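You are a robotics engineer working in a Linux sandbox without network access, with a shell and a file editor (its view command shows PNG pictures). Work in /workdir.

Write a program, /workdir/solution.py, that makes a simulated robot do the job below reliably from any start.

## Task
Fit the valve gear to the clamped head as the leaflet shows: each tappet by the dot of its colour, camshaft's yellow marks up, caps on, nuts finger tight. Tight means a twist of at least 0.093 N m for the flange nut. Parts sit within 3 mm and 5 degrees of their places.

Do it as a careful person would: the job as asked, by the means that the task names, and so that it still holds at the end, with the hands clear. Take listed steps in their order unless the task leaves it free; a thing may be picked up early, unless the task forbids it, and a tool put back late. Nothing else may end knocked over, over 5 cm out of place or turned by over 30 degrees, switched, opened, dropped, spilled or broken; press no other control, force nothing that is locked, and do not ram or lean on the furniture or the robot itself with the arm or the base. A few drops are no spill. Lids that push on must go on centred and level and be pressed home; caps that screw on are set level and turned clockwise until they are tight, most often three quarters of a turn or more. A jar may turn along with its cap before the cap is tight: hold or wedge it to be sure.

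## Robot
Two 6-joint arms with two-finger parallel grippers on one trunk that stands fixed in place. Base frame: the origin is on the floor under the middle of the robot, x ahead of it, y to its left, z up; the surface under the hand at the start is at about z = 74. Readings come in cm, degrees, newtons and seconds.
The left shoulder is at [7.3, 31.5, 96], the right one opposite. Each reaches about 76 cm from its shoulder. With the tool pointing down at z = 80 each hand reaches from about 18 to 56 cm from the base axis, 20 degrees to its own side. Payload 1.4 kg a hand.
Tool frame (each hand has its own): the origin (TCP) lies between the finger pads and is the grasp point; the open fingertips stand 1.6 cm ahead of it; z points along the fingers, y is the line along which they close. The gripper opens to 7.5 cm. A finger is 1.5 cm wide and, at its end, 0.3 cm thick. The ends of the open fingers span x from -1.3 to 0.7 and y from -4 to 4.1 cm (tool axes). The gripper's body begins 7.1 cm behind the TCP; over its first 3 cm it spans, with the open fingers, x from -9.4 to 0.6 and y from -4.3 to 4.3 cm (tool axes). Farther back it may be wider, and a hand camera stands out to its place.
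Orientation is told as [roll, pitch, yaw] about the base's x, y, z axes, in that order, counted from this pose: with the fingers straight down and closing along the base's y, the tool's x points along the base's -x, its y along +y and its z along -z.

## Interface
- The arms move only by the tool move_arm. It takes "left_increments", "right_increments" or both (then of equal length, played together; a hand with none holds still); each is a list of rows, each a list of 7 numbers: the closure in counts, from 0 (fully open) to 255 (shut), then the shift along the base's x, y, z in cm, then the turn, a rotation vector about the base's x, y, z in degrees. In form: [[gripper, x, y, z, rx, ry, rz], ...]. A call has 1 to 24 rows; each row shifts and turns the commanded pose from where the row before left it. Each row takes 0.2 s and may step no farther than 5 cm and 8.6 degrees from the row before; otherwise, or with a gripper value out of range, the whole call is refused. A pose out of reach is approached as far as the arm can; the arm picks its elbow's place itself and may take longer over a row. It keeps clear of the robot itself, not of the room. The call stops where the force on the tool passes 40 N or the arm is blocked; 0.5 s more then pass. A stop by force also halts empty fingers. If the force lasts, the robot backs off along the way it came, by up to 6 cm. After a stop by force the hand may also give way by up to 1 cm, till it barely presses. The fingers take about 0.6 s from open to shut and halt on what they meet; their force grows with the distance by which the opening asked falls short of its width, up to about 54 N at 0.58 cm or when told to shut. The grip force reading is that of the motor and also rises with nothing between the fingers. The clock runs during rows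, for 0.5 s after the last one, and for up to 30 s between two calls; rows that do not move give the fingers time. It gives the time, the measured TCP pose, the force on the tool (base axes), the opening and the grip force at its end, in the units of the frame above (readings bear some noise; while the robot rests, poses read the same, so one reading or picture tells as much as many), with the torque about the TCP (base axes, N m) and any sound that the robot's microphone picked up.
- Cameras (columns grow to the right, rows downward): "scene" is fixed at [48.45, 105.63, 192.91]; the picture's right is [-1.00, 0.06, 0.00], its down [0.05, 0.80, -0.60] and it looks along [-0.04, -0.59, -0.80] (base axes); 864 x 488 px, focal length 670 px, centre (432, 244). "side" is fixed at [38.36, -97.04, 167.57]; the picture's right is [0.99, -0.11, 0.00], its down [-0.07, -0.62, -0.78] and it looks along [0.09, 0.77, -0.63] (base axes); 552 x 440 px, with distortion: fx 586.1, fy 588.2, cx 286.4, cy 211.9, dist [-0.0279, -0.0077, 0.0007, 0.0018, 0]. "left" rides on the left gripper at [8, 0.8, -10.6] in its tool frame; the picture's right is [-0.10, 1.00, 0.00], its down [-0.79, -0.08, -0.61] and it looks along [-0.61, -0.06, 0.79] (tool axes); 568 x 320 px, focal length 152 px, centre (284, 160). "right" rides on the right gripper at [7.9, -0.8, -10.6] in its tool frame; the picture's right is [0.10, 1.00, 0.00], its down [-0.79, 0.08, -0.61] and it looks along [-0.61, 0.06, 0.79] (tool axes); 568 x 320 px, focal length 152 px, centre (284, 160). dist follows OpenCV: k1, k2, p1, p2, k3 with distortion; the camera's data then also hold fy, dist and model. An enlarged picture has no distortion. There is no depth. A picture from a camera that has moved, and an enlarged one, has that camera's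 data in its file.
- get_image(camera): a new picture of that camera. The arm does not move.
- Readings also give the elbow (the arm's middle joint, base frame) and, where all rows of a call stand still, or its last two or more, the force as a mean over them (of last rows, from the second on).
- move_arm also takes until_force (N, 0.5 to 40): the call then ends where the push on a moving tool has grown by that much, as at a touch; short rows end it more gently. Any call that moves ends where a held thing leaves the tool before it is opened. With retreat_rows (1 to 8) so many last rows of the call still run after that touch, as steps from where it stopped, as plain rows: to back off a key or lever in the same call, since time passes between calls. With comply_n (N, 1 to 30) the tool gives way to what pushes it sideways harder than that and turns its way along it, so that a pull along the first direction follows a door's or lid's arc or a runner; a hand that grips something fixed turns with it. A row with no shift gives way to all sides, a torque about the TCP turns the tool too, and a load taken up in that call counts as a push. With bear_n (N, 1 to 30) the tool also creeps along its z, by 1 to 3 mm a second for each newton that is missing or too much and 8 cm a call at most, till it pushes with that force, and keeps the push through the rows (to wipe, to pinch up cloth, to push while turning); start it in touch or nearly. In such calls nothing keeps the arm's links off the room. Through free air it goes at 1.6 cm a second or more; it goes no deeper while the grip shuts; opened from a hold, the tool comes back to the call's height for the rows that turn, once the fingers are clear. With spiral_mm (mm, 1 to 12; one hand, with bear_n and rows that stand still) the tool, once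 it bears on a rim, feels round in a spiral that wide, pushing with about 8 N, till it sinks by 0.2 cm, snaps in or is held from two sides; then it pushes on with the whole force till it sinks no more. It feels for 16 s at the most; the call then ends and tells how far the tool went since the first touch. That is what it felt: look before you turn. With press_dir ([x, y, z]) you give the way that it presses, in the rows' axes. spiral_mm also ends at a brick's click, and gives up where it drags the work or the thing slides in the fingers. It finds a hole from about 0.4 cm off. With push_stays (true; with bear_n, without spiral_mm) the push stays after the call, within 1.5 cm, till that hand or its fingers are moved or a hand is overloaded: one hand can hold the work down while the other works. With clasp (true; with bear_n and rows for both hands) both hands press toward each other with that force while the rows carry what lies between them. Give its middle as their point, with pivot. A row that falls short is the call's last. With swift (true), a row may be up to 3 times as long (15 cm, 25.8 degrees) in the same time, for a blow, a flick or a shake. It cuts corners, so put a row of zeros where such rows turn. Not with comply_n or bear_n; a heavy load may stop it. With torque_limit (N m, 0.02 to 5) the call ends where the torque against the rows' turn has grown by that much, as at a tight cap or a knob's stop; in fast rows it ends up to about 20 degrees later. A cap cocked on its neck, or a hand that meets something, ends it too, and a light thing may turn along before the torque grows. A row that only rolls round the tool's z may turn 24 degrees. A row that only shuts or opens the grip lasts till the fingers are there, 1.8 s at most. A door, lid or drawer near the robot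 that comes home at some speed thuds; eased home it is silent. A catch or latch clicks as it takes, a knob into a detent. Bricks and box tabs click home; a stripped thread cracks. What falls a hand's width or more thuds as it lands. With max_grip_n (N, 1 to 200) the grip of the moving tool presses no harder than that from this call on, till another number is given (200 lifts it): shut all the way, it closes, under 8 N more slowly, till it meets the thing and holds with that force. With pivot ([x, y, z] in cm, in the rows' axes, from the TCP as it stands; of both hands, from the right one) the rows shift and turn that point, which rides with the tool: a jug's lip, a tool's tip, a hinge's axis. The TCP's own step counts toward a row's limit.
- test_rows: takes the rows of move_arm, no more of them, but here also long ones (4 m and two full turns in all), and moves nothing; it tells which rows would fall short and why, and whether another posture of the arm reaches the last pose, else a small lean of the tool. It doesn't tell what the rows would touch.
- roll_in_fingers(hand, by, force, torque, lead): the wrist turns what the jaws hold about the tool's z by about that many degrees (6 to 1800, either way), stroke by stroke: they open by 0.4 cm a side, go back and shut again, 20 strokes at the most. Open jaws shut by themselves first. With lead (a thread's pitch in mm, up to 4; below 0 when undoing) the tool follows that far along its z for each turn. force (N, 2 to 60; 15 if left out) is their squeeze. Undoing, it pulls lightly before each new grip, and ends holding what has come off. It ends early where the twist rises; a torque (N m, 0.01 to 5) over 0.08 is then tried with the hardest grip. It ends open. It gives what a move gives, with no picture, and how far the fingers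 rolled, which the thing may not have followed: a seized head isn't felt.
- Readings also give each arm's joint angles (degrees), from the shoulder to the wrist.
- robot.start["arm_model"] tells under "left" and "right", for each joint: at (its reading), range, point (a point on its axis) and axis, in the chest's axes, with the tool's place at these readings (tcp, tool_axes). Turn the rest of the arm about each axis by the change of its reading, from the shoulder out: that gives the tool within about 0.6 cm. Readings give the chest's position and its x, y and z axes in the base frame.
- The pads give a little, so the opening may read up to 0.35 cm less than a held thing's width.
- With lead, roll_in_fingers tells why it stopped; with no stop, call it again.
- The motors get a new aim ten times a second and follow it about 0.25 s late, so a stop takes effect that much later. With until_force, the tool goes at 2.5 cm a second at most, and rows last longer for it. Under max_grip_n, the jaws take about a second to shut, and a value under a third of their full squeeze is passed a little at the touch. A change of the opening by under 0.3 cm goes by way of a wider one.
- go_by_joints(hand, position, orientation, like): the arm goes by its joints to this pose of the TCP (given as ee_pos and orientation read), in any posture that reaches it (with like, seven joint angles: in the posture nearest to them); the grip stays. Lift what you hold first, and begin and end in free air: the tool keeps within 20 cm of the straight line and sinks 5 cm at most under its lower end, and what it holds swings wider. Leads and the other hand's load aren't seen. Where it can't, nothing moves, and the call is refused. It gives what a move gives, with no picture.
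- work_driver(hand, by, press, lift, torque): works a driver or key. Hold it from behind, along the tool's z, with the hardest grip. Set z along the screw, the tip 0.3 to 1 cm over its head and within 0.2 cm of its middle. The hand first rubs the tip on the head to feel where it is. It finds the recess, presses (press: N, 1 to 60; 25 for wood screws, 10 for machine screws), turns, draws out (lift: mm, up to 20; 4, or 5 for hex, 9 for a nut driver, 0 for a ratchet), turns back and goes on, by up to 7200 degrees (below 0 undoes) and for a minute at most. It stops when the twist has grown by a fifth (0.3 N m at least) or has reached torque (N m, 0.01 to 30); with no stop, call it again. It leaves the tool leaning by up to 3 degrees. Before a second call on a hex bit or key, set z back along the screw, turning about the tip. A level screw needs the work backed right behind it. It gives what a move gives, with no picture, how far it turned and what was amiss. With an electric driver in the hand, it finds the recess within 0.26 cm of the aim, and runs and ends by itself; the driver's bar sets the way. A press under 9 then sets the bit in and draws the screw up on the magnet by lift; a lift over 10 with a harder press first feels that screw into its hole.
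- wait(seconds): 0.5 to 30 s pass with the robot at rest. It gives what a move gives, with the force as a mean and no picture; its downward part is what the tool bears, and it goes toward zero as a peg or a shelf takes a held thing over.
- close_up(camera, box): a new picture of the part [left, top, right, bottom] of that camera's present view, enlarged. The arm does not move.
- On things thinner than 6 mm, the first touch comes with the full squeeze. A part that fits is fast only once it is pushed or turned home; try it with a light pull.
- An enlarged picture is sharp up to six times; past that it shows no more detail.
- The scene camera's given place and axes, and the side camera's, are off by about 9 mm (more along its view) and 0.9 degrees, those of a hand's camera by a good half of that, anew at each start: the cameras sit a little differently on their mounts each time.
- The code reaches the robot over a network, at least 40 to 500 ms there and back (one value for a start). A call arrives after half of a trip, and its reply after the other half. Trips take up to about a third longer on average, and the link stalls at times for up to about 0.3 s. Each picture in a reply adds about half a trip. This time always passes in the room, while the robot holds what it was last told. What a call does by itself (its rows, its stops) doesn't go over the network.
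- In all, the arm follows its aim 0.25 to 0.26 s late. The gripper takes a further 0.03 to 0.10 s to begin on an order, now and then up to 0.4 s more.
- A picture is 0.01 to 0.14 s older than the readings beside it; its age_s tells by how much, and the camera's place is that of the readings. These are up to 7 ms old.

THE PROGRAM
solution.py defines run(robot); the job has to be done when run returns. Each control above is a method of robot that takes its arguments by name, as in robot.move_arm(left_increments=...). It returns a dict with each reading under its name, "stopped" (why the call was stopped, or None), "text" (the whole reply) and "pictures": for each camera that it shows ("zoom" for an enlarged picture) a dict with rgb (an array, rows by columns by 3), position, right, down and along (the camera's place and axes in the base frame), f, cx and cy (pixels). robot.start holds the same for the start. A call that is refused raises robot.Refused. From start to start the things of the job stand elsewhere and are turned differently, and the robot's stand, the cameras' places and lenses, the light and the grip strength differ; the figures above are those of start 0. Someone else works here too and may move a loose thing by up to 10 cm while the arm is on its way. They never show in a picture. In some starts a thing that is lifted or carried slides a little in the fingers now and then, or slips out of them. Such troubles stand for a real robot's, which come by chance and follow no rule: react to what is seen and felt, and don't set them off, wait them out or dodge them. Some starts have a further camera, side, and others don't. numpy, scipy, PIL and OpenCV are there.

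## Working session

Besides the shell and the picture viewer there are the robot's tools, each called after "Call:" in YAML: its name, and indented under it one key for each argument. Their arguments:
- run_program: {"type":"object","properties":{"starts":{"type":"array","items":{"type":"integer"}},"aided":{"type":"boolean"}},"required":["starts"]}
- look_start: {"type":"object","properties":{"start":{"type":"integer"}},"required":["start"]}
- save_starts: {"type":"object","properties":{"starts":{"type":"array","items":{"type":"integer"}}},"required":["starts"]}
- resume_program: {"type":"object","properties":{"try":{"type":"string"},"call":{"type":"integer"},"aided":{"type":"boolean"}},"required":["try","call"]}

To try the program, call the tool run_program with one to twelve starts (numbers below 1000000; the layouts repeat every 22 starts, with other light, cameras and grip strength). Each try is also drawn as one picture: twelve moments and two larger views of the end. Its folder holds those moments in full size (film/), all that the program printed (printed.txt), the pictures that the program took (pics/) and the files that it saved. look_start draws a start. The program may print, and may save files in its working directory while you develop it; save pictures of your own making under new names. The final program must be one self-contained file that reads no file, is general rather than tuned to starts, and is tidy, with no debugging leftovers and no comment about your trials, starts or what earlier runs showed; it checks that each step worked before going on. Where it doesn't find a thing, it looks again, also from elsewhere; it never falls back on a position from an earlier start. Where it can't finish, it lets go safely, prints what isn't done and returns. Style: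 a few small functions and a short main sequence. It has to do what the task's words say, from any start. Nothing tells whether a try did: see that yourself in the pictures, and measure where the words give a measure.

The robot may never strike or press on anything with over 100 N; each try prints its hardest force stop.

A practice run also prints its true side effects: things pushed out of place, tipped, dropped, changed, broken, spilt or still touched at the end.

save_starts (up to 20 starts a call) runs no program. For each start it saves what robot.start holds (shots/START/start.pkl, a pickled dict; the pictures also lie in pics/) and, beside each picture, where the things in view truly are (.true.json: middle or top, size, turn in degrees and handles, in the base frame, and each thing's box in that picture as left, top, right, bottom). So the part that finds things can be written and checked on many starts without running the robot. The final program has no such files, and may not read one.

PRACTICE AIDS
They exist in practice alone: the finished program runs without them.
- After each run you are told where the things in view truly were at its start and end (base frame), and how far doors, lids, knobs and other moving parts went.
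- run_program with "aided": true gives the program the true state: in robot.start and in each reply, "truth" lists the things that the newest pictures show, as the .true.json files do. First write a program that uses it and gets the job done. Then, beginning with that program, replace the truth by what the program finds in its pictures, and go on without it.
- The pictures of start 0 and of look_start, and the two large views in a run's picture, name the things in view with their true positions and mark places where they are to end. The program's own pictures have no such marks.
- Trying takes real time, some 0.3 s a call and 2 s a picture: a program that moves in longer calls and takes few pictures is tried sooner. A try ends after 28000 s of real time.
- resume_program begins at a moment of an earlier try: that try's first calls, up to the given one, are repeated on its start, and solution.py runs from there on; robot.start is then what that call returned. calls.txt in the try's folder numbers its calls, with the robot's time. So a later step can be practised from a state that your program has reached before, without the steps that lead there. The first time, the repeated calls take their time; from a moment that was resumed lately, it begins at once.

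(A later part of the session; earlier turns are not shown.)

```bash
cd /workdir; cat src/f_plan.py; sed -n 1,200p src/g_bench.py
```

```text
# ---------------------------------------------------------------- room for the hand

ROOM_ENOUGH, BARRED = 2.5, 1000
ARCHES = [np.zeros(6)] + [size * np.array([0, -1, elbow, wrist, 0, 0])
                          for size in (8, 16, 28) for elbow, wrist in ((0, 0), (0.9, 0.1), (0.4, 0.6))]


@lru_cache
def hand_points(opening):
    """Points spread over the fingers, the palm, the wrist and the camera, in the tool frame."""
    points = [combinations(np.linspace(-9.6, 0.8, 6), np.linspace(-4.7, 4.7, 5), (-5.9, -10)),
              combinations((7.1, 8.9, 10.8), (-2.6, 0, 2.6), (-10.4, -13.9)), combinations((2.5, 5), (-1, 1), [-12]),
              lathed((4.5, -14), (4.5, -19), (4.5, -24), centre=(-CRANK, 0), sides=8)]
    for z in (1.6, 1.1, 0.6, 0, -0.6, -1.2, -1.8, -2.4, -3.1, -3.8, -4.6):
        back, thickness = (np.interp(-z, -FINGER_PROFILE[:, 0], FINGER_PROFILE[:, i]) for i in (1, 2))
        ys = np.array([-thickness, 0, 0, thickness]) + np.array([-1, -1, 1, 1]) * opening / 2
        points.append(combinations(np.linspace(back, FINGER_FRONT, min(int(-back / 0.7) + 3, 8)), ys, [z]))
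    return np.vstack(points)


def room_around(points, obstacles):
    """How far each set of points is from the nearest obstacle. Nothing is reached from below."""
    flat = points.reshape(-1, 3)
    room = np.minimum(4 * flat[:, 2], ROOM_ENOUGH)
    for shape, frame in obstacles:
        boxes = [carry(frame, corners) for corners, _ in shape.pieces]
        about = np.flatnonzero(within_reach_of(np.vstack(boxes), flat))
        for corners, (_, planes) in zip(boxes, shape.pieces):
            near, planes = about[within_reach_of(corners, flat[about])], planes @ inv(frame)
            planes = planes[planes[:, 2] > -0.1]
            beside = np.maximum(corners.min(0) - flat[near], flat[near] - corners.max(0))[:, :2].max(1)
            room[near] = np.minimum(room[near], np.maximum((flat[near] @ planes[:, :3].T + planes[:, 3]).max(1), beside))
    return room.reshape(points.shape[:-1]).min(-1)


def within_reach_of(corners, points):
    low, high = corners.min(0) - ROOM_ENOUGH, corners.max(0) + ROOM_ENOUGH
    x, y, z = points.T
    return (x > low[0]) & (x < high[0]) & (y > low[1]) & (y < high[1]) & (z < high[2])


def joint_margin(joints):
    return np.minimum(joints - JOINT_RANGE[0], JOINT_RANGE[1] - joints).min(-1)


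def hidden(eyes, points, obstacles):
    """Which points the head or the robot's trunk hides from these eyes."""
    return np.any([shape.hides(frame, eyes, points, 0) for shape, frame in obstacles if shape in (HEAD, TRUNK)], axis=0)


def strain(arm, tools, opening, rise, obstacles, watched, lift=raised):
    """How awkward each tool frame is for the arm to come down to from rise above it; BARRED or more where it can't.

    It counts against a frame if the watched point is hidden from the hand's camera.
    """
    flat = tools.reshape(-1, 4, 4)
    costs, lean = np.full(len(flat), np.inf), angle_between(flat[:, :3, 2], -Z)
    near = np.flatnonzero((lean < 64) & (joint_margin(joints_for(inv(arm.stand @ frame_of(arm.errors[0])) @ flat)) > -10))
    for some in np.array_split(near, len(near) // 200 + 1) if len(near) else ():
        margin = joint_margin(arm.joints_at(np.stack([flat[some], lift(flat[some], rise)]))).min(0)
        room = room_around(carry(flat[some], hand_points(opening)), obstacles)
        eyes = (flat[some] @ arm.mount)[:, :3, 3]
        blind = hidden(eyes, np.broadcast_to(watched, tools.shape[:-2] + (3,)).reshape(-1, 3)[some], obstacles)
        cost = np.exp(-margin / 12) * 1.5 + 0.25 / np.maximum(room, 0.1) + (lean[some] / 45) ** 2 + (lean[some] / 50) ** 6 + 3 * blind
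        lack = np.maximum(0.1 - room, 0) + np.maximum(-margin, 0) / 10
        costs[some] = np.where(lack > 0, BARRED * (1 + lack), cost)
    return costs.reshape(tools.shape[:-2])


def vantages(arm, target, swing, height):
    """Tool frames, the most upright first, from which the hand's camera sees the target in front of the fingers."""
    x, y, _ = target - arm.stand[:3, 3]
    tools = turned((np.degrees(np.arctan2(y, x)) + swing) * Z) @ holds_at(0, (5, 10, 0, 15, 20, 25, 30, -10, 35, 40, -20))
    tools[:, :3, 3] = 0
    eyes, rays = (tools @ arm.mount)[:, :3, 3], tools[:, :3, :3] @ unit(Z - 0.25 * X)
    tools[:, :3, 3] = target - eyes - rays * (target[2] - height - eyes[:, 2:]) / rays[:, 2:]
    return tools[joint_margin(arm.joints_at(tools)) > 4]


def level_route(arm, goal):
    """Joint readings that lead straight up, level across and straight down to the goal."""
    start, top = arm.tool, max(arm.tool[2, 3], goal[2, 3])
    corners = np.array([start, raised(start, top - start[2, 3]), raised(goal, top - goal[2, 3]), goal])
    legs = [a @ frame_of(np.linspace(0, step_of(inv(a) @ b), 7)[1:]) for a, b in zip(corners, corners[1:])]
    return arm.joints_at(np.vstack(legs))


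def route_to(arm, goal, points, obstacles):
    """Joint readings that lead up, across and down to the goal and keep these points of the tool clear. Or None."""
    ends = np.array([arm.tool, goal])
    end_rooms = room_around(carry(ends, points), obstacles)

    def clear(joints, wanted):
        """Whether the way through these readings has the wanted room. Near its ends it needs less."""
        if joint_margin(joints[1:]).min() < min(joint_margin(joints[0]), 0) - 2:
            return False
        tools = arm.tools_at(joints)
        away = norm(tools[:, None, :3, 3] - ends[:, :3, 3], axis=-1)
        need = (end_rooms - 0.4 * np.abs(end_rooms) - 0.02 + 0.12 * np.maximum(away - 8, 0)).min(1)
        return (room_around(carry(tools, points), obstacles) > np.minimum(need, wanted)).all()

    def legs_from(tool, wanted):
        inward = unit((arm.stand[:3, 3] - tool[:3, 3]) * (1, 1, 0))
        yield arm.joints_at(tool[None])
        for height in (3, 6, 10, 16):
            rises = np.linspace(0, height, height // 2 + 2)[:, None]
            for back, nod in ((0, 0), (0, 2), (0.4, 0), (0.4, 2), (1, 0), (-0.5, 1)):
                nods = turn(nod * np.maximum(rises - 2, 0) * np.cross(Z, inward))
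                leg = arm.joints_at(pose(tool[:3, 3] + rises * (Z + back * inward), nods @ tool[:3, :3]))
                if clear(leg, wanted):
                    yield leg
                    break

    for wanted in (ROOM_ENOUGH - 0.3, 1.0):
        ways = product(legs_from(ends[0], wanted), legs_from(goal, wanted), ARCHES)
        for up, down, arch in sorted(ways, key=lambda way: len(way[0]) + len(way[1]) + norm(way[2]) / 3):
            shares = np.linspace(0, 1, 4 * int((np.abs(up[-1] - down[-1]) + 2 * np.abs(arch)).max() / 8 + 1) + 1)[:, None]
            across = up[-1] + shares * (down[-1] - up[-1]) + np.sin(np.pi * shares) * arch
            if clear(across[::4], wanted) and clear(across, wanted):
                return np.vstack([up[1:], across[4::4], down[-2::-1] if len(down) > 1 else down[:0]])
    return None


# ---------------------------------------------------------------- the bench and what is on it

PARKED = {"left": pose((24, 52, 100)) @ DOWN, "right": pose((24, -52, 100)) @ DOWN}
TILES = combinations((-14, 14), (-24, 24, -48, 48, 0), [0])
TILE, FRONT = block((-15, 15), (-14, 14), (0, 2)), block((-28, -12), (-33, 33), (0, 6))


class Part:
    def __init__(self, kind, frame):
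        self.kind, self.frame, self.fitted = kind, frame, False

    @property
    def lie(self):
        return self.kind.stance(self.frame)[0]


class Bench:
    """The arms, the fixed cameras, and all that is known of the things round them."""

    def __init__(self, robot):
        self.robot, self.arms = robot, [Arm(robot, side) for side in SHOULDERS]
        self.head, self.leaflet, self.lenses = np.zeros(3), pose(10 * X), {}
        self.parts, self.phantoms, self.last_seen, self.changed = [], [], np.array([-14.0, 0, 0]), True

    def things(self, *but):
        """The shapes and frames of all that stands round the hands, but for these parts."""
        return ([(HEAD, np.eye(4)), (REST, pose(REST_MIDDLE)), (LEAFLET_STAND, self.leaflet), (TRUNK, pose(-self.head))]
                + [(part.kind.shape, part.frame) for part in self.parts if part not in but])

    def loose(self, kind):
        return [part for part in self.parts if part.kind is kind and not part.fitted]

    def forget(self, part):
        self.parts.remove(part)
        self.last_seen, self.changed = part.frame[:3, 3], True

    # ---- moving about

    def travel(self, arm, goal, staying=()):
        """Takes the hand and what it holds to this frame, with the other arm out of the way unless it is to stay."""
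        for other in self.arms:
            if other not in (*arm.team, *staying):
                self.park(other)
        self.take(arm, goal)

    def take(self, arm, goal):
        points = hand_points(round(arm.opening, 1))
        if arm.part:
            points = np.vstack([points, carry(arm.held, arm.part.kind.shape.points[::7])])
        route = level_route(arm, goal) if arm.team[1:] else route_to(arm, goal, points, self.things(arm.part))
        if route is None:
            raise Mishap("there was no free way")
        arm.parked = False
        if not arm.follow(route, 2 if arm.part else 4, rest=3):
            raise Mishap("the arm was stopped on its way")

    def park(self, arm):
        if not arm.parked:
            self.take(arm, pose(-self.head) @ PARKED[arm.side])
            arm.parked = True

    def go_and_see(self, arm, target, swing, height):
        """Takes the hand to where its camera sees the target. Tells whether it could."""
        for tool in vantages(arm, target, swing, height):
            if room_around(carry(tool, hand_points(FULL_OPENING)), self.things()) > 2:
                with suppress(Mishap):
                    self.travel(arm, tool)
                    return arm.set_opening(FULL_OPENING)
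        return False

    # ---- setting up

    def locate_head(self):
        """Parks the arms and makes the head the world's origin."""
        for arm in self.arms:
            arm.move(raised(arm.tool, BENCH_IN_BASE + 27 - arm.tool[2, 3]), PARKED[arm.side], pace=4)
        head = find_head([View(picture) for picture in self.robot.start["pictures"].values()])
        if head is None:
            head = find_head([View(self.robot.get_image(camera=name)["pictures"][name]) for name in self.robot.start["pictures"]])
        if head is None:
            raise Mishap("the head wasn't found")
        self.head = head
        for arm in self.arms:
            arm.stand, arm.parked = pose(-head) @ arm.stand, True

    def fixed_view(self, name, points):
        view = close_up(self.robot, name, self.lenses[name], points)
        view.frame, view.screens = self.lenses[name].frame, [(HEAD, np.eye(4))]
        return view

    def place_cameras(self):
        """Places the fixed cameras by the deck, and returns their views of it."""
        views = []
        for name in self.robot.start["pictures"].keys() - SHOULDERS.keys():
            self.lenses[name] = lens = View(self.robot.start["pictures"][name])
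            lens.frame = pose(-self.head) @ lens.frame
            view = self.fixed_view(name, block((-10, 10), (-24, 24), [DECK]))
            if place_view(view, 4):
                lens.frame = view.frame
                views.append(view)
            else:
                del self.lenses[name]
        return views

    def calibrate(self, arm):
        """Teaches an arm where its fingers and the head truly are, and returns its views of the deck."""
        if not any(arm.find_fingers() > 0.6 for _ in range(2)):
            raise Mishap(f"the {arm.side} camera didn't show its fingers")
        views, side = [], np.sign(SHOULDERS[arm.side][1])
        for y, swing, height in ((8, 0, 25), (12, -35, 22), (12, 35, 22), (16, -70, 20), (0, 0, 21), (14, 0, 19), (4, 20, 24)):
            if len(views) < 5 and self.go_and_see(arm, np.array([0, side * y, DECK]), side * swing, height):
                view = arm.sight_deck([(HEAD, np.eye(4))], max(6 / 2.5 ** len(views), 0.6))
                views += [view] if view else []
        if len(views) < 2:
            raise Mishap(f"the {arm.side} camera didn't find the deck")
        return views

    def set_up(self):
        """Gets to know the head, the arms and the leaflet. Returns the kind of tappet that each dot asks for."""
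        self.locate_head()
        behind = block((8, 45), (-33, 33), (0, 27))
        decks = self.place_cameras()
        leaflets = [self.fixed_view(name, behind) for name in self.lenses]
        for arm in self.arms:
            decks += self.calibrate(arm)
            leaflets.append(arm.look(behind, [(HEAD, np.eye(4))]))
        self.leaflet = find_leaflet(leaflets)
        shades = np.ma.median(np.ma.masked_invalid([dot_shades(view) for view in decks]), axis=0)
        if shades.mask.any() or (shades < 0.65).sum() != BLACK.count:
            raise Mishap("the dots couldn't be read")
        return [BLACK if shade < 0.65 else SILVER for shade in shades]

    # ---- looking for the parts

    def views_of(self, areas):
        """Views of these areas: first by the fixed cameras, then by the hands from more and more sides."""
        for name, lens in sorted(self.lenses.items()):
            for area in areas:
                if lens.holds(lens.project(area.mean(0)), -20):
                    for arm in self.arms:
                        self.park(arm)
                    yield self.fixed_view(name, area)
        for swing, nearness in product((0, -50, 50), (0, 1)):
            for area in areas:
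                arm = sorted(self.arms, key=lambda arm: norm(arm.stand[:3, 3] - area.mean(0)))[nearness]
                if self.go_and_see(arm, area.mean(0), swing, 27):
                    yield arm.look(area)

    def look_for_camshaft(self):
        for view in self.views_of([FRONT]):
            view.screens = view.screens + [thing for thing in self.things() if thing[0] is not REST]
            frame = find_camshaft(view)
            if frame is not None:
                self.parts.append(Part(SHAFT, frame))
                return

    def look_for_small_parts(self):
        """Looks over the bench, nearest to where a part was last seen first, till none is missing."""
        for view in self.views_of([tile + TILE for tile in TILES[np.argsort(norm(TILES - self.last_seen, axis=1))]]):
            small = [part for part in self.parts if part.kind is not SHAFT and not part.fitted]
            view.screens = view.screens + self.things(*small)
            for kind, frame in spot_parts(view):
                if all(norm(frame[:3, 3] - place) > 1 for place in self.phantoms):
                    self.parts = [part for part in self.parts if part not in small or gap(part.frame, frame)[0] > 1.6]
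                    self.parts.append(Part(kind, frame))
            if not set(self.missing()) - {SHAFT}:
                return

    def missing(self):
        return [kind for kind in KINDS if sum(part.kind is kind for part in self.parts) < kind.count]

    def survey(self, kind):
        """Looks for the missing parts, if one has just gone missing or none of this kind is at hand."""
        if not self.loose(kind) and not self.changed:
            self.phantoms = []
        if self.changed or not self.loose(kind):
            if SHAFT in self.missing():
                self.look_for_camshaft()
            if set(self.missing()) - {SHAFT}:
                self.look_for_small_parts()
        self.changed = False
        if not self.loose(kind):
            raise Mishap("none was found")


# ---------------------------------------------------------------- choosing hands, holds and stopovers

HOVER = 3.8
EASY, HOP = 6.0, 4.0
STROKES = {60: 2.5, 120: 0.6, 180: 0.0}  # what it costs to screw a nut on in strokes of so many degrees


class Seat:
    """The place where a part is to end. Its landmark is a shape with its frame that can be seen right there."""

    def __init__(self, kind, position, landmark=None):
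        self.kind, self.frame, self.landmark = kind, pose(position), landmark
        self.name = f"{kind.name} at x = {position[0]:g}, y = {position[1]:g}"
```

```bash
cd /workdir; sed -n 200,400p src/g_bench.py
```

```text
def stopovers(kind):
    """The frames at which a part can be put down on its way."""
    if kind is SHAFT:
        places = [(*REST_MIDDLE[:2], ON_REST, end, roll) for end in (0, 180) for roll in range(0, 360, 15)]
        places += [(x, side * y, 2, end, roll) for x, y in ((-23, 25), (-11, 32)) for side in (-1, 1)
                   for end in (0, 180) for roll in range(0, 360, 90)]
        return np.array([pose(place[:3], turn(place[3] * Z) @ turn(place[4] * Y)) for place in places])
    places = np.vstack([block((-20, -11, -2), (-37, -29, 29, 37), [0]), block([-23], (-18, -6, 6, 18), [0]),
                        block((-17, -12), (-18, 18), [0]), block(REST_MIDDLE[:1], (-4, 4), [REST_PLATE])])
    on_deck = pose(block([-4.1 if kind.shape is TAPPET else -4.6], (-13, -6, 6, 13), [DECK]), turn(90 * Z))
    return np.vstack([(pose(places)[:, None] @ yaws((0, 45, 90, 135) if kind is CAPS else [0])).reshape(-1, 4, 4), on_deck])


@lru_cache
def tumbles(kind, lie):
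    """How a fallen part can be turned about a quarter nearer to upright: its frames then, holds, and the costs by both."""
    lying = kind.lies[lie]
    along, facing, tilt, aside, depth = combinations((-2.6, 2.6) if kind is CAPS else [0], (0, 180), spread(55, 5),
                                                     (-0.5, -0.1, 0.3), (0.3, 0.6, 0.9)).T
    middles = carry(lying, np.outer(along, X) + 0.55 * kind.height * Z) * (1, 0, 1)
    holds = inv(lying) @ pose(middles) @ yaws(facing) @ pinches(tilt, aside, depth)
    angles = np.array([angle for angle in np.r_[-90:-60:5, 90:60:-5] if kind.stance(turned(angle * Y) @ lying)[0] == (lie > 1)])
    ends = stood(turned(np.outer(angles, Y)) @ lying, kind.shape)
    wobbles = (90 - np.abs(angles)) * carry(ends, kind.shape.points)[..., 2].max(1) ** 2 / 140
    costs = wobbles[:, None] ** 2 + 0.5 / depth + 4 * (aside + 0.1) ** 2
    for tools in (lying @ holds, ends[:, None] @ holds):
        room = room_around(carry(tools, hand_points(kind.span)), [])
        costs = costs + (angle_between(tools[..., :3, 2], -Z) / 50) ** 4 + 0.3 / np.maximum(room, 1e-3)
    handy = costs.min(0) < costs.min() + EASY
    return ends, holds[handy], costs[:, handy]


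class Errand:
    """Finds the easiest way to bring a part to the seat. Whim blurs the costs, so that other ways get their turn."""

    def __init__(self, bench, seat, whim):
        self.bench, self.seat, self.kind, self.whim = bench, seat, seat.kind, whim
        loose = bench.loose(seat.kind)
        upright = [part for part in loose if not part.lie]
        self.parts = [part for part in upright if gap(part.frame, seat.frame)[0] < 3.5] or upright or loose[:1]
        self.around = bench.things(*self.parts[:len(self.parts) == 1])

    def blurred(self, costs):
        return costs + self.whim * np.random.random(np.shape(costs))

    def at_place(self, arm, frame, holds, obstacles):
        """The costs of taking or leaving a part that stands free at this frame, with each of these holds."""
        costs = strain(arm, frame @ holds, self.kind.span, HOVER, obstacles, frame[..., :3, 3] + 0.5 * Z, backed)
        return costs + self.kind.weight * (angle_between((frame @ holds)[..., :3, 2], -Z) / 100) ** 2

    def at_seat(self, arm, holds):
        """The costs, by way and hold, of fitting a part, and for each way the length of a stroke and the part's frame."""
        kind, seat = self.kind, self.seat
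        frames = seat.frame @ (yaws(np.arange(0, 360, 10)) if kind is NUTS else kind.turns)
        costs = strain(arm, raised(frames, kind.let_go)[:, None] @ holds, kind.width + kind.ease, kind.mouth + 2 - kind.let_go,
                       self.bench.things(*self.parts), carry(seat.frame, (kind.mouth + 0.5) * Z))
        if kind is not NUTS:
            return costs, list(product([0], frames))
        swept = [np.max([np.roll(costs, k, 0) for k in range(arc // 10 + 1)], 0) + extra for arc, extra in STROKES.items()]
        return np.vstack(swept), list(product(STROKES, frames))

    def with_both_hands(self, frame):
        """The cost of taking the camshaft by two lobes from this frame straight to its seat, and the arms' holds."""
        if self.kind is not SHAFT or angle_between(frame[:3, 1], Y) > 20:
            return np.inf, {}
        frames, grips, worst = np.array([frame, self.seat.frame]), {}, 0
        for arm in self.bench.arms:
            holds = LOBE_HOLDS[arm.side]
            costs = sum(strain(arm, end @ holds, LOBE_WIDTH + PLAY, BEARING + SHAFT.mouth + 3 - end[2, 3], self.around, end[:3, 3] + 3 * Z)
                        for end in frames)
            grips[arm], worst = holds[self.blurred(costs).argmin()], max(worst, costs.min())
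        return worst + 1, grips

    @cached_property
    def direct(self):
        """The costs, by arm and hold, of going straight to the seat."""
        costs = [self.at_seat(arm, self.kind.holds[:self.kind.firm])[0].min(0) for arm in self.bench.arms]
        return np.pad(costs, ((0, 0), (0, len(self.kind.holds) - self.kind.firm)), constant_values=np.inf)

    @cached_property
    def spots(self):
        """The stopovers that are free."""
        points = self.kind.shape.points[::5]
        return np.array([spot for spot in stopovers(self.kind) if room_around(carry(spot, points) + Z / 2, self.around[2:]) > 0.4])

    @cached_property
    def onward(self):
        """The cost of going on from each free stopover, and the least cost of going on by arm and hold."""
        holds = self.kind.turns[::len(self.kind.turns) // 10 + 1, None] @ self.kind.holds
        stops = np.array([[self.at_place(arm, spot, holds, self.around).min(0) for arm in self.bench.arms] for spot in self.spots])
        with_hold, two_handed = self.direct, [self.with_both_hands(spot)[0] for spot in self.spots]
        for _ in range(3):
            from_spot = np.minimum((stops + with_hold).min((1, 2)), two_handed) + HOP
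            with_hold = np.minimum(with_hold, (stops + from_spot[:, None, None]).min(0))
        return from_spot, with_hold

    @lru_cache(maxsize=4)
    def places(self, lie):
        """The frames at which a part can be left with this lie, and the cost of going on from each."""
        if not lie:
            return self.spots, self.onward[0]
        places = np.unique([spot[:3, 3] for spot in self.spots if spot[2, 3] == 0 and abs(spot[1, 3]) > 20], axis=0)
        frames = np.vstack(pose(places)[:, None] @ yaws(np.arange(0, 360, 30))) @ self.kind.lies[lie]
        _, holds, costs = tumbles(self.kind, lie)
        holds = holds[np.argsort(costs.min(0))[:24:3]]
        return frames, np.min([self.at_place(arm, frames[:, None], holds, self.around).min(1) for arm in self.bench.arms], 0) + HOP

    def best_place(self, arm, lie, hold, highest=np.inf):
        """The cost and frame of the best stopover for a part that is to have this lie, with the tool at this frame on it."""
        frames, from_there = self.places(lie)
        frames, from_there = frames[:, None] @ self.kind.ways(lie), np.minimum(from_there, 99) + BARRED * (frames[:, 2, 3] > highest)
        costs = self.blurred(self.at_place(arm, frames, hold, self.around) + from_there[:, None])
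        return costs.min(), np.vstack(frames)[costs.argmin()]

    def askew_grip(self, arm, part):
        """Searches the leaning, twisted and shallow holds on a small part. Returns the least cost and its hold."""
        lying, period = self.kind.lies[part.lie], min(360 / len(self.kind.ways(part.lie)), 180)
        length, width, height = np.ptp(carry(lying, self.kind.shape.points), axis=0)
        rolls = part.lie == 1 and self.kind is not CAPS

        def holds(yaw, lean, overlap, along, tilt, aside):
            rim = pose(np.outer(np.sign(lean) * width / 2 * (not rolls), Y))
            return (inv(lying) @ pose(height / (1 + rolls) * Z) @ yaws(yaw) @ rim @ turned(np.outer(lean, X)) @ inv(rim)
                    @ pose(np.outer(along, X) - np.outer(overlap, Z)) @ pinches(tilt, aside, 0))

        def costs(tries):
            """A hold that barely lacks room is a last resort. Of the barred ones, those within easier reach count as nearer."""
            yaw, lean, overlap = tries[:3]
            twist = (yaw + period / 2) % period - period / 2
            strains = np.minimum(self.at_place(arm, part.frame, holds(*tries), self.bench.things()), 4 * BARRED)
            wrists = carry(inv(arm.stand) @ part.frame @ holds(*tries), [(-CRANK, 0, -HAND - WRIST)])[:, 0]
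            lack = strains / BARRED - 1
            strains = np.select([lack < 0, lack < 0.3], [strains, 7 + 30 * lack], strains * (1 + norm(wrists, axis=1) / 30))
            return strains + (lean / 20) ** 2 + (twist / 20) ** 2 + 1 / overlap ** 2

        slide = 3.3 if length > 4 else 0.1
        bounds = [(-180, 180), (-40, 40), (0.3, 0.55 * height), (-slide, slide), (-25, 60), (-0.45, 0.4)]
        best = differential_evolution(costs, bounds, maxiter=60, popsize=35, vectorized=True, updating="deferred", polish=False)
        return best.fun, holds(*best.x[:, None])[0]

    def askew_grips(self, extra):
        """The choices of taking each part with each arm in an askew hold."""
        grips = [(part, arm, *self.askew_grip(arm, part)) for part, arm in product(self.parts, self.bench.arms)]
        return [(self.blurred(cost) + extra, part, {arm: hold}, False, None) for part, arm, cost, hold in grips]

    def upright_grips(self):
        """The choices of taking a part that stands upright."""
        kind, arms, holds = self.kind, self.bench.arms, self.kind.turns[:, None] @ self.kind.holds
        costs = np.array([[self.at_place(arm, part.frame, holds, self.bench.things(part)) for arm in arms] for part in self.parts])
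        cost, grips = self.with_both_hands(self.parts[0].frame)
        choices = [(self.blurred(cost), self.parts[0], grips, True, None)]
        easy = min(cost, (costs + self.direct[:, None]).min()) < EASY
        costs = self.blurred(costs + (self.direct if easy else self.onward[1])[:, None])
        part, arm, way, hold = np.unravel_index(costs.argmin(), costs.shape)
        choices.append((costs.min(), self.parts[part], {arms[arm]: holds[way, hold]}, hold < kind.firm, None))
        return choices

    def tumbling_grips(self):
        """The choices of taking the fallen part and turning it a quarter nearer to upright."""
        kind, part, choices = self.kind, self.parts[0], []
        (ends, holds, extras), ways = tumbles(kind, part.lie), kind.ways(part.lie)
        for arm in self.bench.arms:
            picks = self.at_place(arm, part.frame, ways[:, None] @ holds, self.around)
            for end, hold in zip(*np.unravel_index(np.argsort(self.blurred(extras + picks.min(0)), axis=None)[:8], extras.shape)):
                way, tipped = ways[picks[:, hold].argmin()], inv(kind.settled(ends[end])) @ ends[end]
                cost, frame = self.best_place(arm, int(part.lie > 1), tipped @ holds[hold], DECK - 1)
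                cost += extras[end, hold] - extras.min() + picks[:, hold].min()
                choices.append((cost, part, {arm: way @ holds[hold]}, False, frame @ tipped @ inv(way)))
        return choices

    def first_grip(self):
        """The part to begin with, the tool's frame on it for each arm that takes it, whether that hold is firm,
        and for a part that is to be turned over the frame at which it is let go."""
        fallen = self.parts[0].lie > 0
        choices = self.tumbling_grips() if fallen else self.upright_grips()
        if self.kind is not SHAFT and min(choice[0] for choice in choices) > (2 + fallen) * EASY + HOP:
            choices += self.askew_grips(self.onward[0].min() + 3 * EASY * fallen)
        cost, *choice = min(choices, key=lambda choice: choice[0])
        if cost >= BARRED:
            raise Mishap("no hand could reach one")
        return choice

    def way_to_seat(self, arm):
        """The length of a stroke and the frame in which the held part is best fitted, or None if it can't be so."""
        costs, ways = self.at_seat(arm, inv(arm.held)[None])
        return ways[self.blurred(costs).argmin()] if costs.min() < BARRED else None

    def best_stopover(self, arm):
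        cost, frame = self.best_place(arm, arm.part.lie, inv(arm.held))
        if cost >= BARRED:
            raise Mishap("there was no place to put it down")
        return frame
```

```bash
cd /workdir; cat src/h_job.py
```

```text
# ---------------------------------------------------------------- taking and leaving parts

GOOD_MATCH = 0.5


def measure(bench, arm, part, reach):
    """Corrects a loose part's frame by a look from where the hand is. Tells whether the part was in sight."""
    kind = part.kind
    view = arm.look(kind.shape.box(part.frame, reach + 0.8), bench.things(part))
    if view.shows(carry(part.frame, kind.shape.points)).mean() < 0.3:
        return False
    swivel = 0 if kind.shape is TAPPET and part.lie != 1 else min(40 * reach, 30)
    shifts, turns, pivot = spread(reach, 0.14), spread(swivel, 5), pose(carry(part.frame, kind.height / 2 * Z))
    if kind is SHAFT:
        steps = combinations(shifts[::2], shifts[::2], [0], [0], turns[::2], spread(2 * reach, 1))
        frame, match = fit_shape([(view, CAMSHAFT)], part.frame, [0.5, 0.5, 0.3, 1, 5, 2], steps=steps, cell=0.2)
    else:
        steps = combinations(shifts, shifts, [0], [0], [0], turns)
        frame, match = fit_shape([(view, kind.shape)], part.frame, [0.5, 0.5, 0.1, 0, 0, min(swivel, 5)], pivot, steps)
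    if match < GOOD_MATCH:
        bench.forget(part)
        bench.phantoms.append(part.frame[:3, 3])
        raise Mishap("it wasn't where it had been seen")
    part.frame = frame
    return True


def measure_from_afar(bench, arm, part):
    """Measures a part that is hidden from the hand that comes for it."""
    for swing in (0, -40, 40):
        if bench.go_and_see(arm, part.frame[:3, 3], swing, 24):
            arm.sight_deck(bench.things())
            if measure(bench, arm, part, 1.0):
                return
    raise Mishap("it couldn't be seen well enough")


def gripping(arm, firm):
    """Whether the team's fingers stand as wide as they should on the part."""
    return all(-0.35 < mate.opening - mate.width < 0.04 if firm else 0.6 * mate.width < mate.opening < mate.width + 1
               for mate in arm.team)


def check_grip(arm, firm):
    if not gripping(arm, firm):
        raise Mishap("it slipped")


def refit(bench, arm):
    """Checks the grip, and looks at how the part sits in the fingers."""
    check_grip(arm, True)
    shape = arm.part.kind.shape
    sights = [(mate.look(shape.box(arm.tool @ arm.held, 1.3), bench.things(arm.part)), shape) for mate in arm.team]
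    guess, pivot = arm.tool @ arm.held, arm.tool @ pose(BITE)
    slides = combinations(spread(0.75, 0.15), [0], spread(0.9, 0.15), [0], spread(18, 1.5 if shape is CAMSHAFT else 6), [0])
    (frame, match), (slid, slid_match) = (
        fit_shape(sights, guess, slack, pivot, steps, 0.1)
        for slack, steps in (([0.1, 0.03, 0.1, 2, 2, 1], None), ([0.4, 0.03, 0.4, 2, 8, 1], slides)))
    if max(match, slid_match) < GOOD_MATCH - 0.1:
        raise Mishap("it had shifted in the fingers")
    for mate in arm.team:
        mate.held = inv(mate.tool) @ (slid if slid_match > match + 0.05 else frame)


def reach_for(bench, arm, part, grip, staying):
    """Brings the open fingers round the part, with the tool at this frame on it."""
    if hidden((backed(part.frame @ grip, HOVER) @ arm.mount)[:3, 3], [part.frame[:3, 3] + Z], bench.things(part))[0]:
        measure_from_afar(bench, arm, part)
    arm.set_opening(arm.width + PLAY)
    bench.travel(arm, backed(part.frame @ grip, HOVER), staying)
    arm.sight_deck(bench.things())
    measure(bench, arm, part, 1.0)
    if strain(arm, part.frame @ grip, arm.width + PLAY - 0.2, 0, bench.things(part), part.frame[:3, 3]) > 1.5 * BARRED:
        raise Mishap("it stood differently from how it had seemed")
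    arm.move(backed(part.frame @ grip, 1.9))
    measure(bench, arm, part, 0.28)
    arm.glide(part.frame @ grip, 0.12, backed)


def pick(bench, part, grips, firm):
    """Grips the part with one hand or both and lifts it. Returns the arm that leads."""
    team = []
    for arm, grip in grips.items():
        arm.width = LOBE_WIDTH if len(grips) > 1 else part.kind.width
        reach_for(bench, arm, part, grip, team)
        team.append(arm)
    for arm, grip in grips.items():
        arm.team, arm.part, arm.held = sorted(team, key=lambda mate: mate is not arm), part, inv(arm.tool) @ part.frame
        arm.held[1, 3] = inv(grip)[1, 3]
    arm.set_opening(0)
    if not gripping(arm, firm):
        let_go(arm, PLAY)
        raise Mishap("the fingers didn't close on it properly")
    for mate in team:
        mate.load = part.kind.weight / len(team)
    arm.move((raised if firm else backed)(arm.tool, HOVER), pace=0.8)
    check_grip(arm, firm)
    return arm


def let_go(arm, ease):
    """Opens the fingers by so much round the part, which then counts as standing where it is, and draws back."""
    arm.move(arm.tool, push=-arm.load * Z)
    arm.part.frame = arm.tool @ arm.held
    arm.set_opening(arm.width + ease)
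    for mate in arm.team:
        mate.team, mate.part, mate.load = [mate], None, 0
        mate.move(backed(mate.tool, 1.5), backed(mate.tool, HOVER), pace=0.8)


def put_down(bench, arm, frame):
    part, tool = arm.part, frame @ inv(arm.held)
    bench.travel(arm, raised(tool, HOVER))
    part.frame = arm.tool @ arm.held
    arm.sight_deck(bench.things())
    check_grip(arm, False)
    arm.glide(raised(tool, 1.5 if arm.load else 0.5), 0.25)
    arm.move(raised(tool, -0.1), pace=0.3, push=0 * Z)
    arm.move(tool, push=-(arm.load + 2) * Z)
    let_go(arm, PLAY)
    frame = pose(np.r_[part.frame[:2, 3], frame[2, 3]], frame)
    part.frame = frame if part.kind is SHAFT else part.kind.settled(frame)


# ---------------------------------------------------------------- fitting parts

PITCH, NUT_ON_STUD = 0.125, 0.7


def take_bearings(bench, arm, seat):
    """Corrects the arm's model by a look at the deck or, where that is hidden, at the seat's landmark."""
    if arm.part:
        arm.part.frame = arm.tool @ arm.held
    if all([mate.sight_deck(bench.things()) for mate in arm.team]) or not seat.landmark:
        return
    shape, frame = seat.landmark
    view = arm.look(shape.box(frame, 1), [thing for thing in bench.things()[1:] if shape is PEDESTAL or thing[0] is not CAP])
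    steps = combinations(*[spread(0.4, 0.1)] * 2, [0], [0], [0], [0])
    seen, match = fit_shape([(view, shape)], frame, [0.2, 0.2, 0.1, 0.2, 0.2, 0.3], steps=steps, cell=0.1)
    if match > GOOD_MATCH:
        view.frame = frame @ inv(seen) @ view.frame
        arm.learn(view)


def height_over(arm, frame):
    return (arm.tool @ arm.held - frame)[2, 3]


def set_in(bench, arm, seat, frame, low):
    """Lines the held part up over the frame and lowers it to the height low, trying again where it catches."""
    kind, deep_enough = seat.kind, low + (0.25 if seat.kind is NUTS else 0.5)
    aside = 0.35 * Y * np.sign(min(frame[1, 3] - np.array(PEDESTALS), key=abs)) * (kind.shape is TAPPET)

    def tool_at(height, offset=0 * Z):
        return pose(height * Z + offset) @ frame @ inv(arm.held)

    bench.travel(arm, tool_at(kind.mouth + 3, aside))
    take_bearings(bench, arm, seat)
    refit(bench, arm)
    arm.glide(tool_at(kind.mouth + 0.9, aside), 0.3)
    for attempt in range(4):
        take_bearings(bench, arm, seat)
        refit(bench, arm)
        arm.glide(tool_at(kind.mouth + 0.2), 0.07)
        arm.move(tool_at(max(kind.mouth - 0.7, low)), pace=0.15, push=0 * Z)
        arm.move(tool_at(low), pace=0.3, push=0 * Z)
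        if kind is NUTS:
            arm.move(tool_at(low), push=-3 * Z)
        if attempt and kind is not SHAFT and height_over(arm, frame) > deep_enough:
            arm.feel_round()
        if height_over(arm, frame) < deep_enough:
            return
        arm.move(raised(arm.tool, 0.5), pace=0.5, push=0 * Z)
        arm.move(tool_at(kind.mouth + 0.9), pace=0.5)
    raise Mishap("it wouldn't go in")


def look_at_fit(bench, arm, seat, part):
    """Corrects the frame of a part on its seat by a look. Returns its height over the seat."""
    take_bearings(bench, arm, seat)
    kind, swivel = seat.kind, 30 * (seat.kind is NUTS)
    guess = pose(seat.frame[:3, 3], turn(turn_of(part.frame)[2] * Z))
    view = arm.look(kind.shape.box(raised(guess, 0.7), 1.3), bench.things(part))
    steps = combinations(*[spread(0.12, 0.12)] * 2, np.arange(-0.1, kind.mouth + 0.1, 0.07), [0], [0], spread(swivel, 6))
    frame, match = fit_shape([(view, kind.shape)], guess, [0.08, 0.08, 0.5, 2, 2, swivel], steps=steps, cell=0.08)
    if match < (0.65 if kind is NUTS else 0.4):
        return np.inf
    part.frame = frame
    return (frame - seat.frame)[2, 3]


def press_home(bench, arm, seat, part):
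    """Presses on the middle of a part with the shut fingers. Returns the height over its seat that they felt."""
    pokes = holds_at(seat.kind.height)
    pokes[:, 0, 3] -= [np.average(tip[:, 0], weights=np.exp(-tip[:, 2] / 0.1)) for tip in carry(pokes, FINGERTIP)]
    tools = ((seat.frame @ yaws(np.arange(0, 360, 10)))[:, None] @ pokes).reshape(-1, 4, 4)
    costs = strain(arm, tools, 0, HOVER, bench.things(part), carry(seat.frame, HOVER * Z)) + gap(arm.tool, tools)[1] / 45
    tool = tools[costs.argmin()]
    arm.set_opening(0)
    bench.travel(arm, raised(tool, HOVER))
    take_bearings(bench, arm, seat)
    arm.glide(raised(tool, (part.frame - seat.frame)[2, 3] + 0.4), 0.2)
    arm.move(tool, pace=0.3, push=0 * Z)
    arm.move(tool, push=-6 * Z, rest=4)
    height = (arm.tool - tool)[2, 3]
    arm.move(arm.tool, push=0 * Z)
    arm.move(raised(tool, HOVER))
    return height


def screw_on(bench, arm, seat, frame, arc):
    """Turns the nut that sits on its stud in strokes of this arc, till it is so tight that it forces the fingers apart."""
    part, height = arm.part, NUT_ON_STUD
    grip = inv(arm.held)

    def tools_at(angles):
        return raised(frame, height) @ yaws(-np.array(angles, float)) @ grip

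    for stroke in range(9 * 360 // arc):
        narrowest, push = arm.opening, -3 * Z * (height > 0.45)
        for angles in np.split(np.arange(10, arc + 1, 10), arc // 20 if height < 0.12 + PITCH * arc / 360 else 1):
            height = max(height - PITCH * 10 * len(angles) / 360, 0)
            arm.move(*tools_at(angles), push=push)
            narrowest = min(narrowest, arm.opening)
            if arm.opening > narrowest + 0.045 and height < 0.3:
                return let_go(arm, PLAY)
        if push.any():
            arm.move(arm.tool, push=0 * Z)
        part.frame, arm.part = raised(frame, height), None
        arm.set_opening(NUTS.span)
        arm.move(*tools_at(range(arc - 10, -1, -10)))
        if (stroke + 1) * arc % 360 == 0:
            seen = look_at_fit(bench, arm, seat, part)
            height = np.clip(seen, 0, 1) if seen < np.inf else height
        arm.move(*tools_at([0]))
        arm.set_opening(0)
        arm.part = part
        check_grip(arm, False)
    raise Mishap("it wouldn't tighten")


def fit(bench, arm, seat, arc, frame):
    """Fits the held part to its seat and checks that it sits there."""
    kind, part = seat.kind, arm.part
    if kind is NUTS:
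        set_in(bench, arm, seat, frame, NUT_ON_STUD - 0.1)
        screw_on(bench, arm, seat, frame, arc)
    else:
        lows = np.linspace(0, kind.let_go, 8)
        rooms = room_around(carry(raised(frame, lows) @ inv(arm.held), hand_points(arm.width + kind.ease)), bench.things(part))
        set_in(bench, arm, seat, frame, lows[np.minimum(rooms, 0.2).argmax()])
        let_go(arm, kind.ease)
    felt = 0 if kind is NUTS else press_home(bench, arm, seat, part)
    seen = look_at_fit(bench, arm, seat, part)
    if felt < -0.5 or seen == np.inf and felt == 0:
        bench.forget(part)
        raise Mishap("it wasn't on its seat")
    if min(felt or np.inf, seen) > 0.25:
        raise Mishap("it didn't sit down")
    part.frame, part.fitted = pose(seat.frame[:3, 3], turn(turn_of(part.frame)[2] * Z)), True


# ---------------------------------------------------------------- the job

def set_down_here(arm):
    """Lowers a hand till what it holds bears on something, and lets go."""
    height = np.inf
    while 2.5 < arm.tool[2, 3] < height - 0.4:
        height = arm.tool[2, 3]
        arm.move(raised(arm.tool, -1), push=0 * Z)
    let_go(arm, PLAY)


def recover(bench, seat):
    """Frees the hands after a mishap: what they still hold is put down, what they have lost is forgotten."""
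    for arm in bench.arms:
        if arm.part and any(mate.opening < 0.5 * mate.width for mate in arm.team):
            arm.part.frame = arm.tool @ arm.held
            bench.forget(arm.part)
            for mate in arm.team:
                mate.team = [mate]
                if mate.opening > 0.5 * mate.width:
                    set_down_here(mate)
                mate.part, mate.load = None, 0
    for arm in bench.arms:
        if arm.tool[2, 3] < 18:
            arm.move((raised if arm.part else backed)(arm.tool, HOVER))
        if arm.part:
            put_down(bench, arm, pose(REST_MIDDLE + ON_REST * Z) if arm.team[1:] else Errand(bench, seat, 2).best_stopover(arm))


def next_step(bench, seat, errand):
    """Rights a fallen part, or takes one to a stopover or to the seat. Tells whether it sits there."""
    part, grips, firm, turned_over = errand.first_grip()
    arm = pick(bench, part, grips, firm)
    way = (0, seat.frame) if arm.team[1:] else firm and errand.way_to_seat(arm)
    if way:
        fit(bench, arm, seat, *way)
    else:
        put_down(bench, arm, errand.best_stopover(arm) if turned_over is None else turned_over)
    return part.fitted


def fill(bench, seat):
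    """Brings a part to the seat, step by step and through mishaps. Tells whether it sits there."""
    mishaps, shaken = 0, False
    for _ in range(20):
        try:
            if shaken:
                recover(bench, seat)
            shaken = False
            bench.survey(seat.kind)
            if next_step(bench, seat, Errand(bench, seat, min(mishaps, 4))):
                return True
        except (Mishap, bench.robot.Refused) as mishap:
            print(f"{seat.name}: {mishap}")
            mishaps, shaken = mishaps + 1, True
    with suppress(Mishap):
        recover(bench, seat)
    return False


def seats_in_order(dots):
    """The seats in the leaflet's order: black tappets, silver tappets, camshaft, caps, nuts."""
    bearings = [pose((0, y, BEARING)) for y in PEDESTALS]
    return ([Seat(kind, (0, y, TAPPET_SEAT)) for kind in (BLACK, SILVER) for y, dot in zip(BORES, dots) if dot is kind]
            + [Seat(SHAFT, (0, 0, BEARING))]
            + [Seat(CAPS, bearing[:3, 3], (PEDESTAL, bearing)) for bearing in bearings]
            + [Seat(NUTS, carry(bearing, (x, 0, CAPS.height)), (CAPPED, bearing)) for bearing in bearings for x in (STUD_X, -STUD_X)])


def run(robot):
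    bench = Bench(robot)
    try:
        seats = seats_in_order(bench.set_up())
    except Mishap as mishap:
        print(f"Nothing is done: {mishap}.")
        return
    while seats and fill(bench, seats[0]):
        seats.pop(0)
    for arm in bench.arms:
        with suppress(Mishap):
            bench.park(arm)
    print("Not done: " + "; ".join(seat.name for seat in seats) if seats else "The valve gear is fitted.")
```

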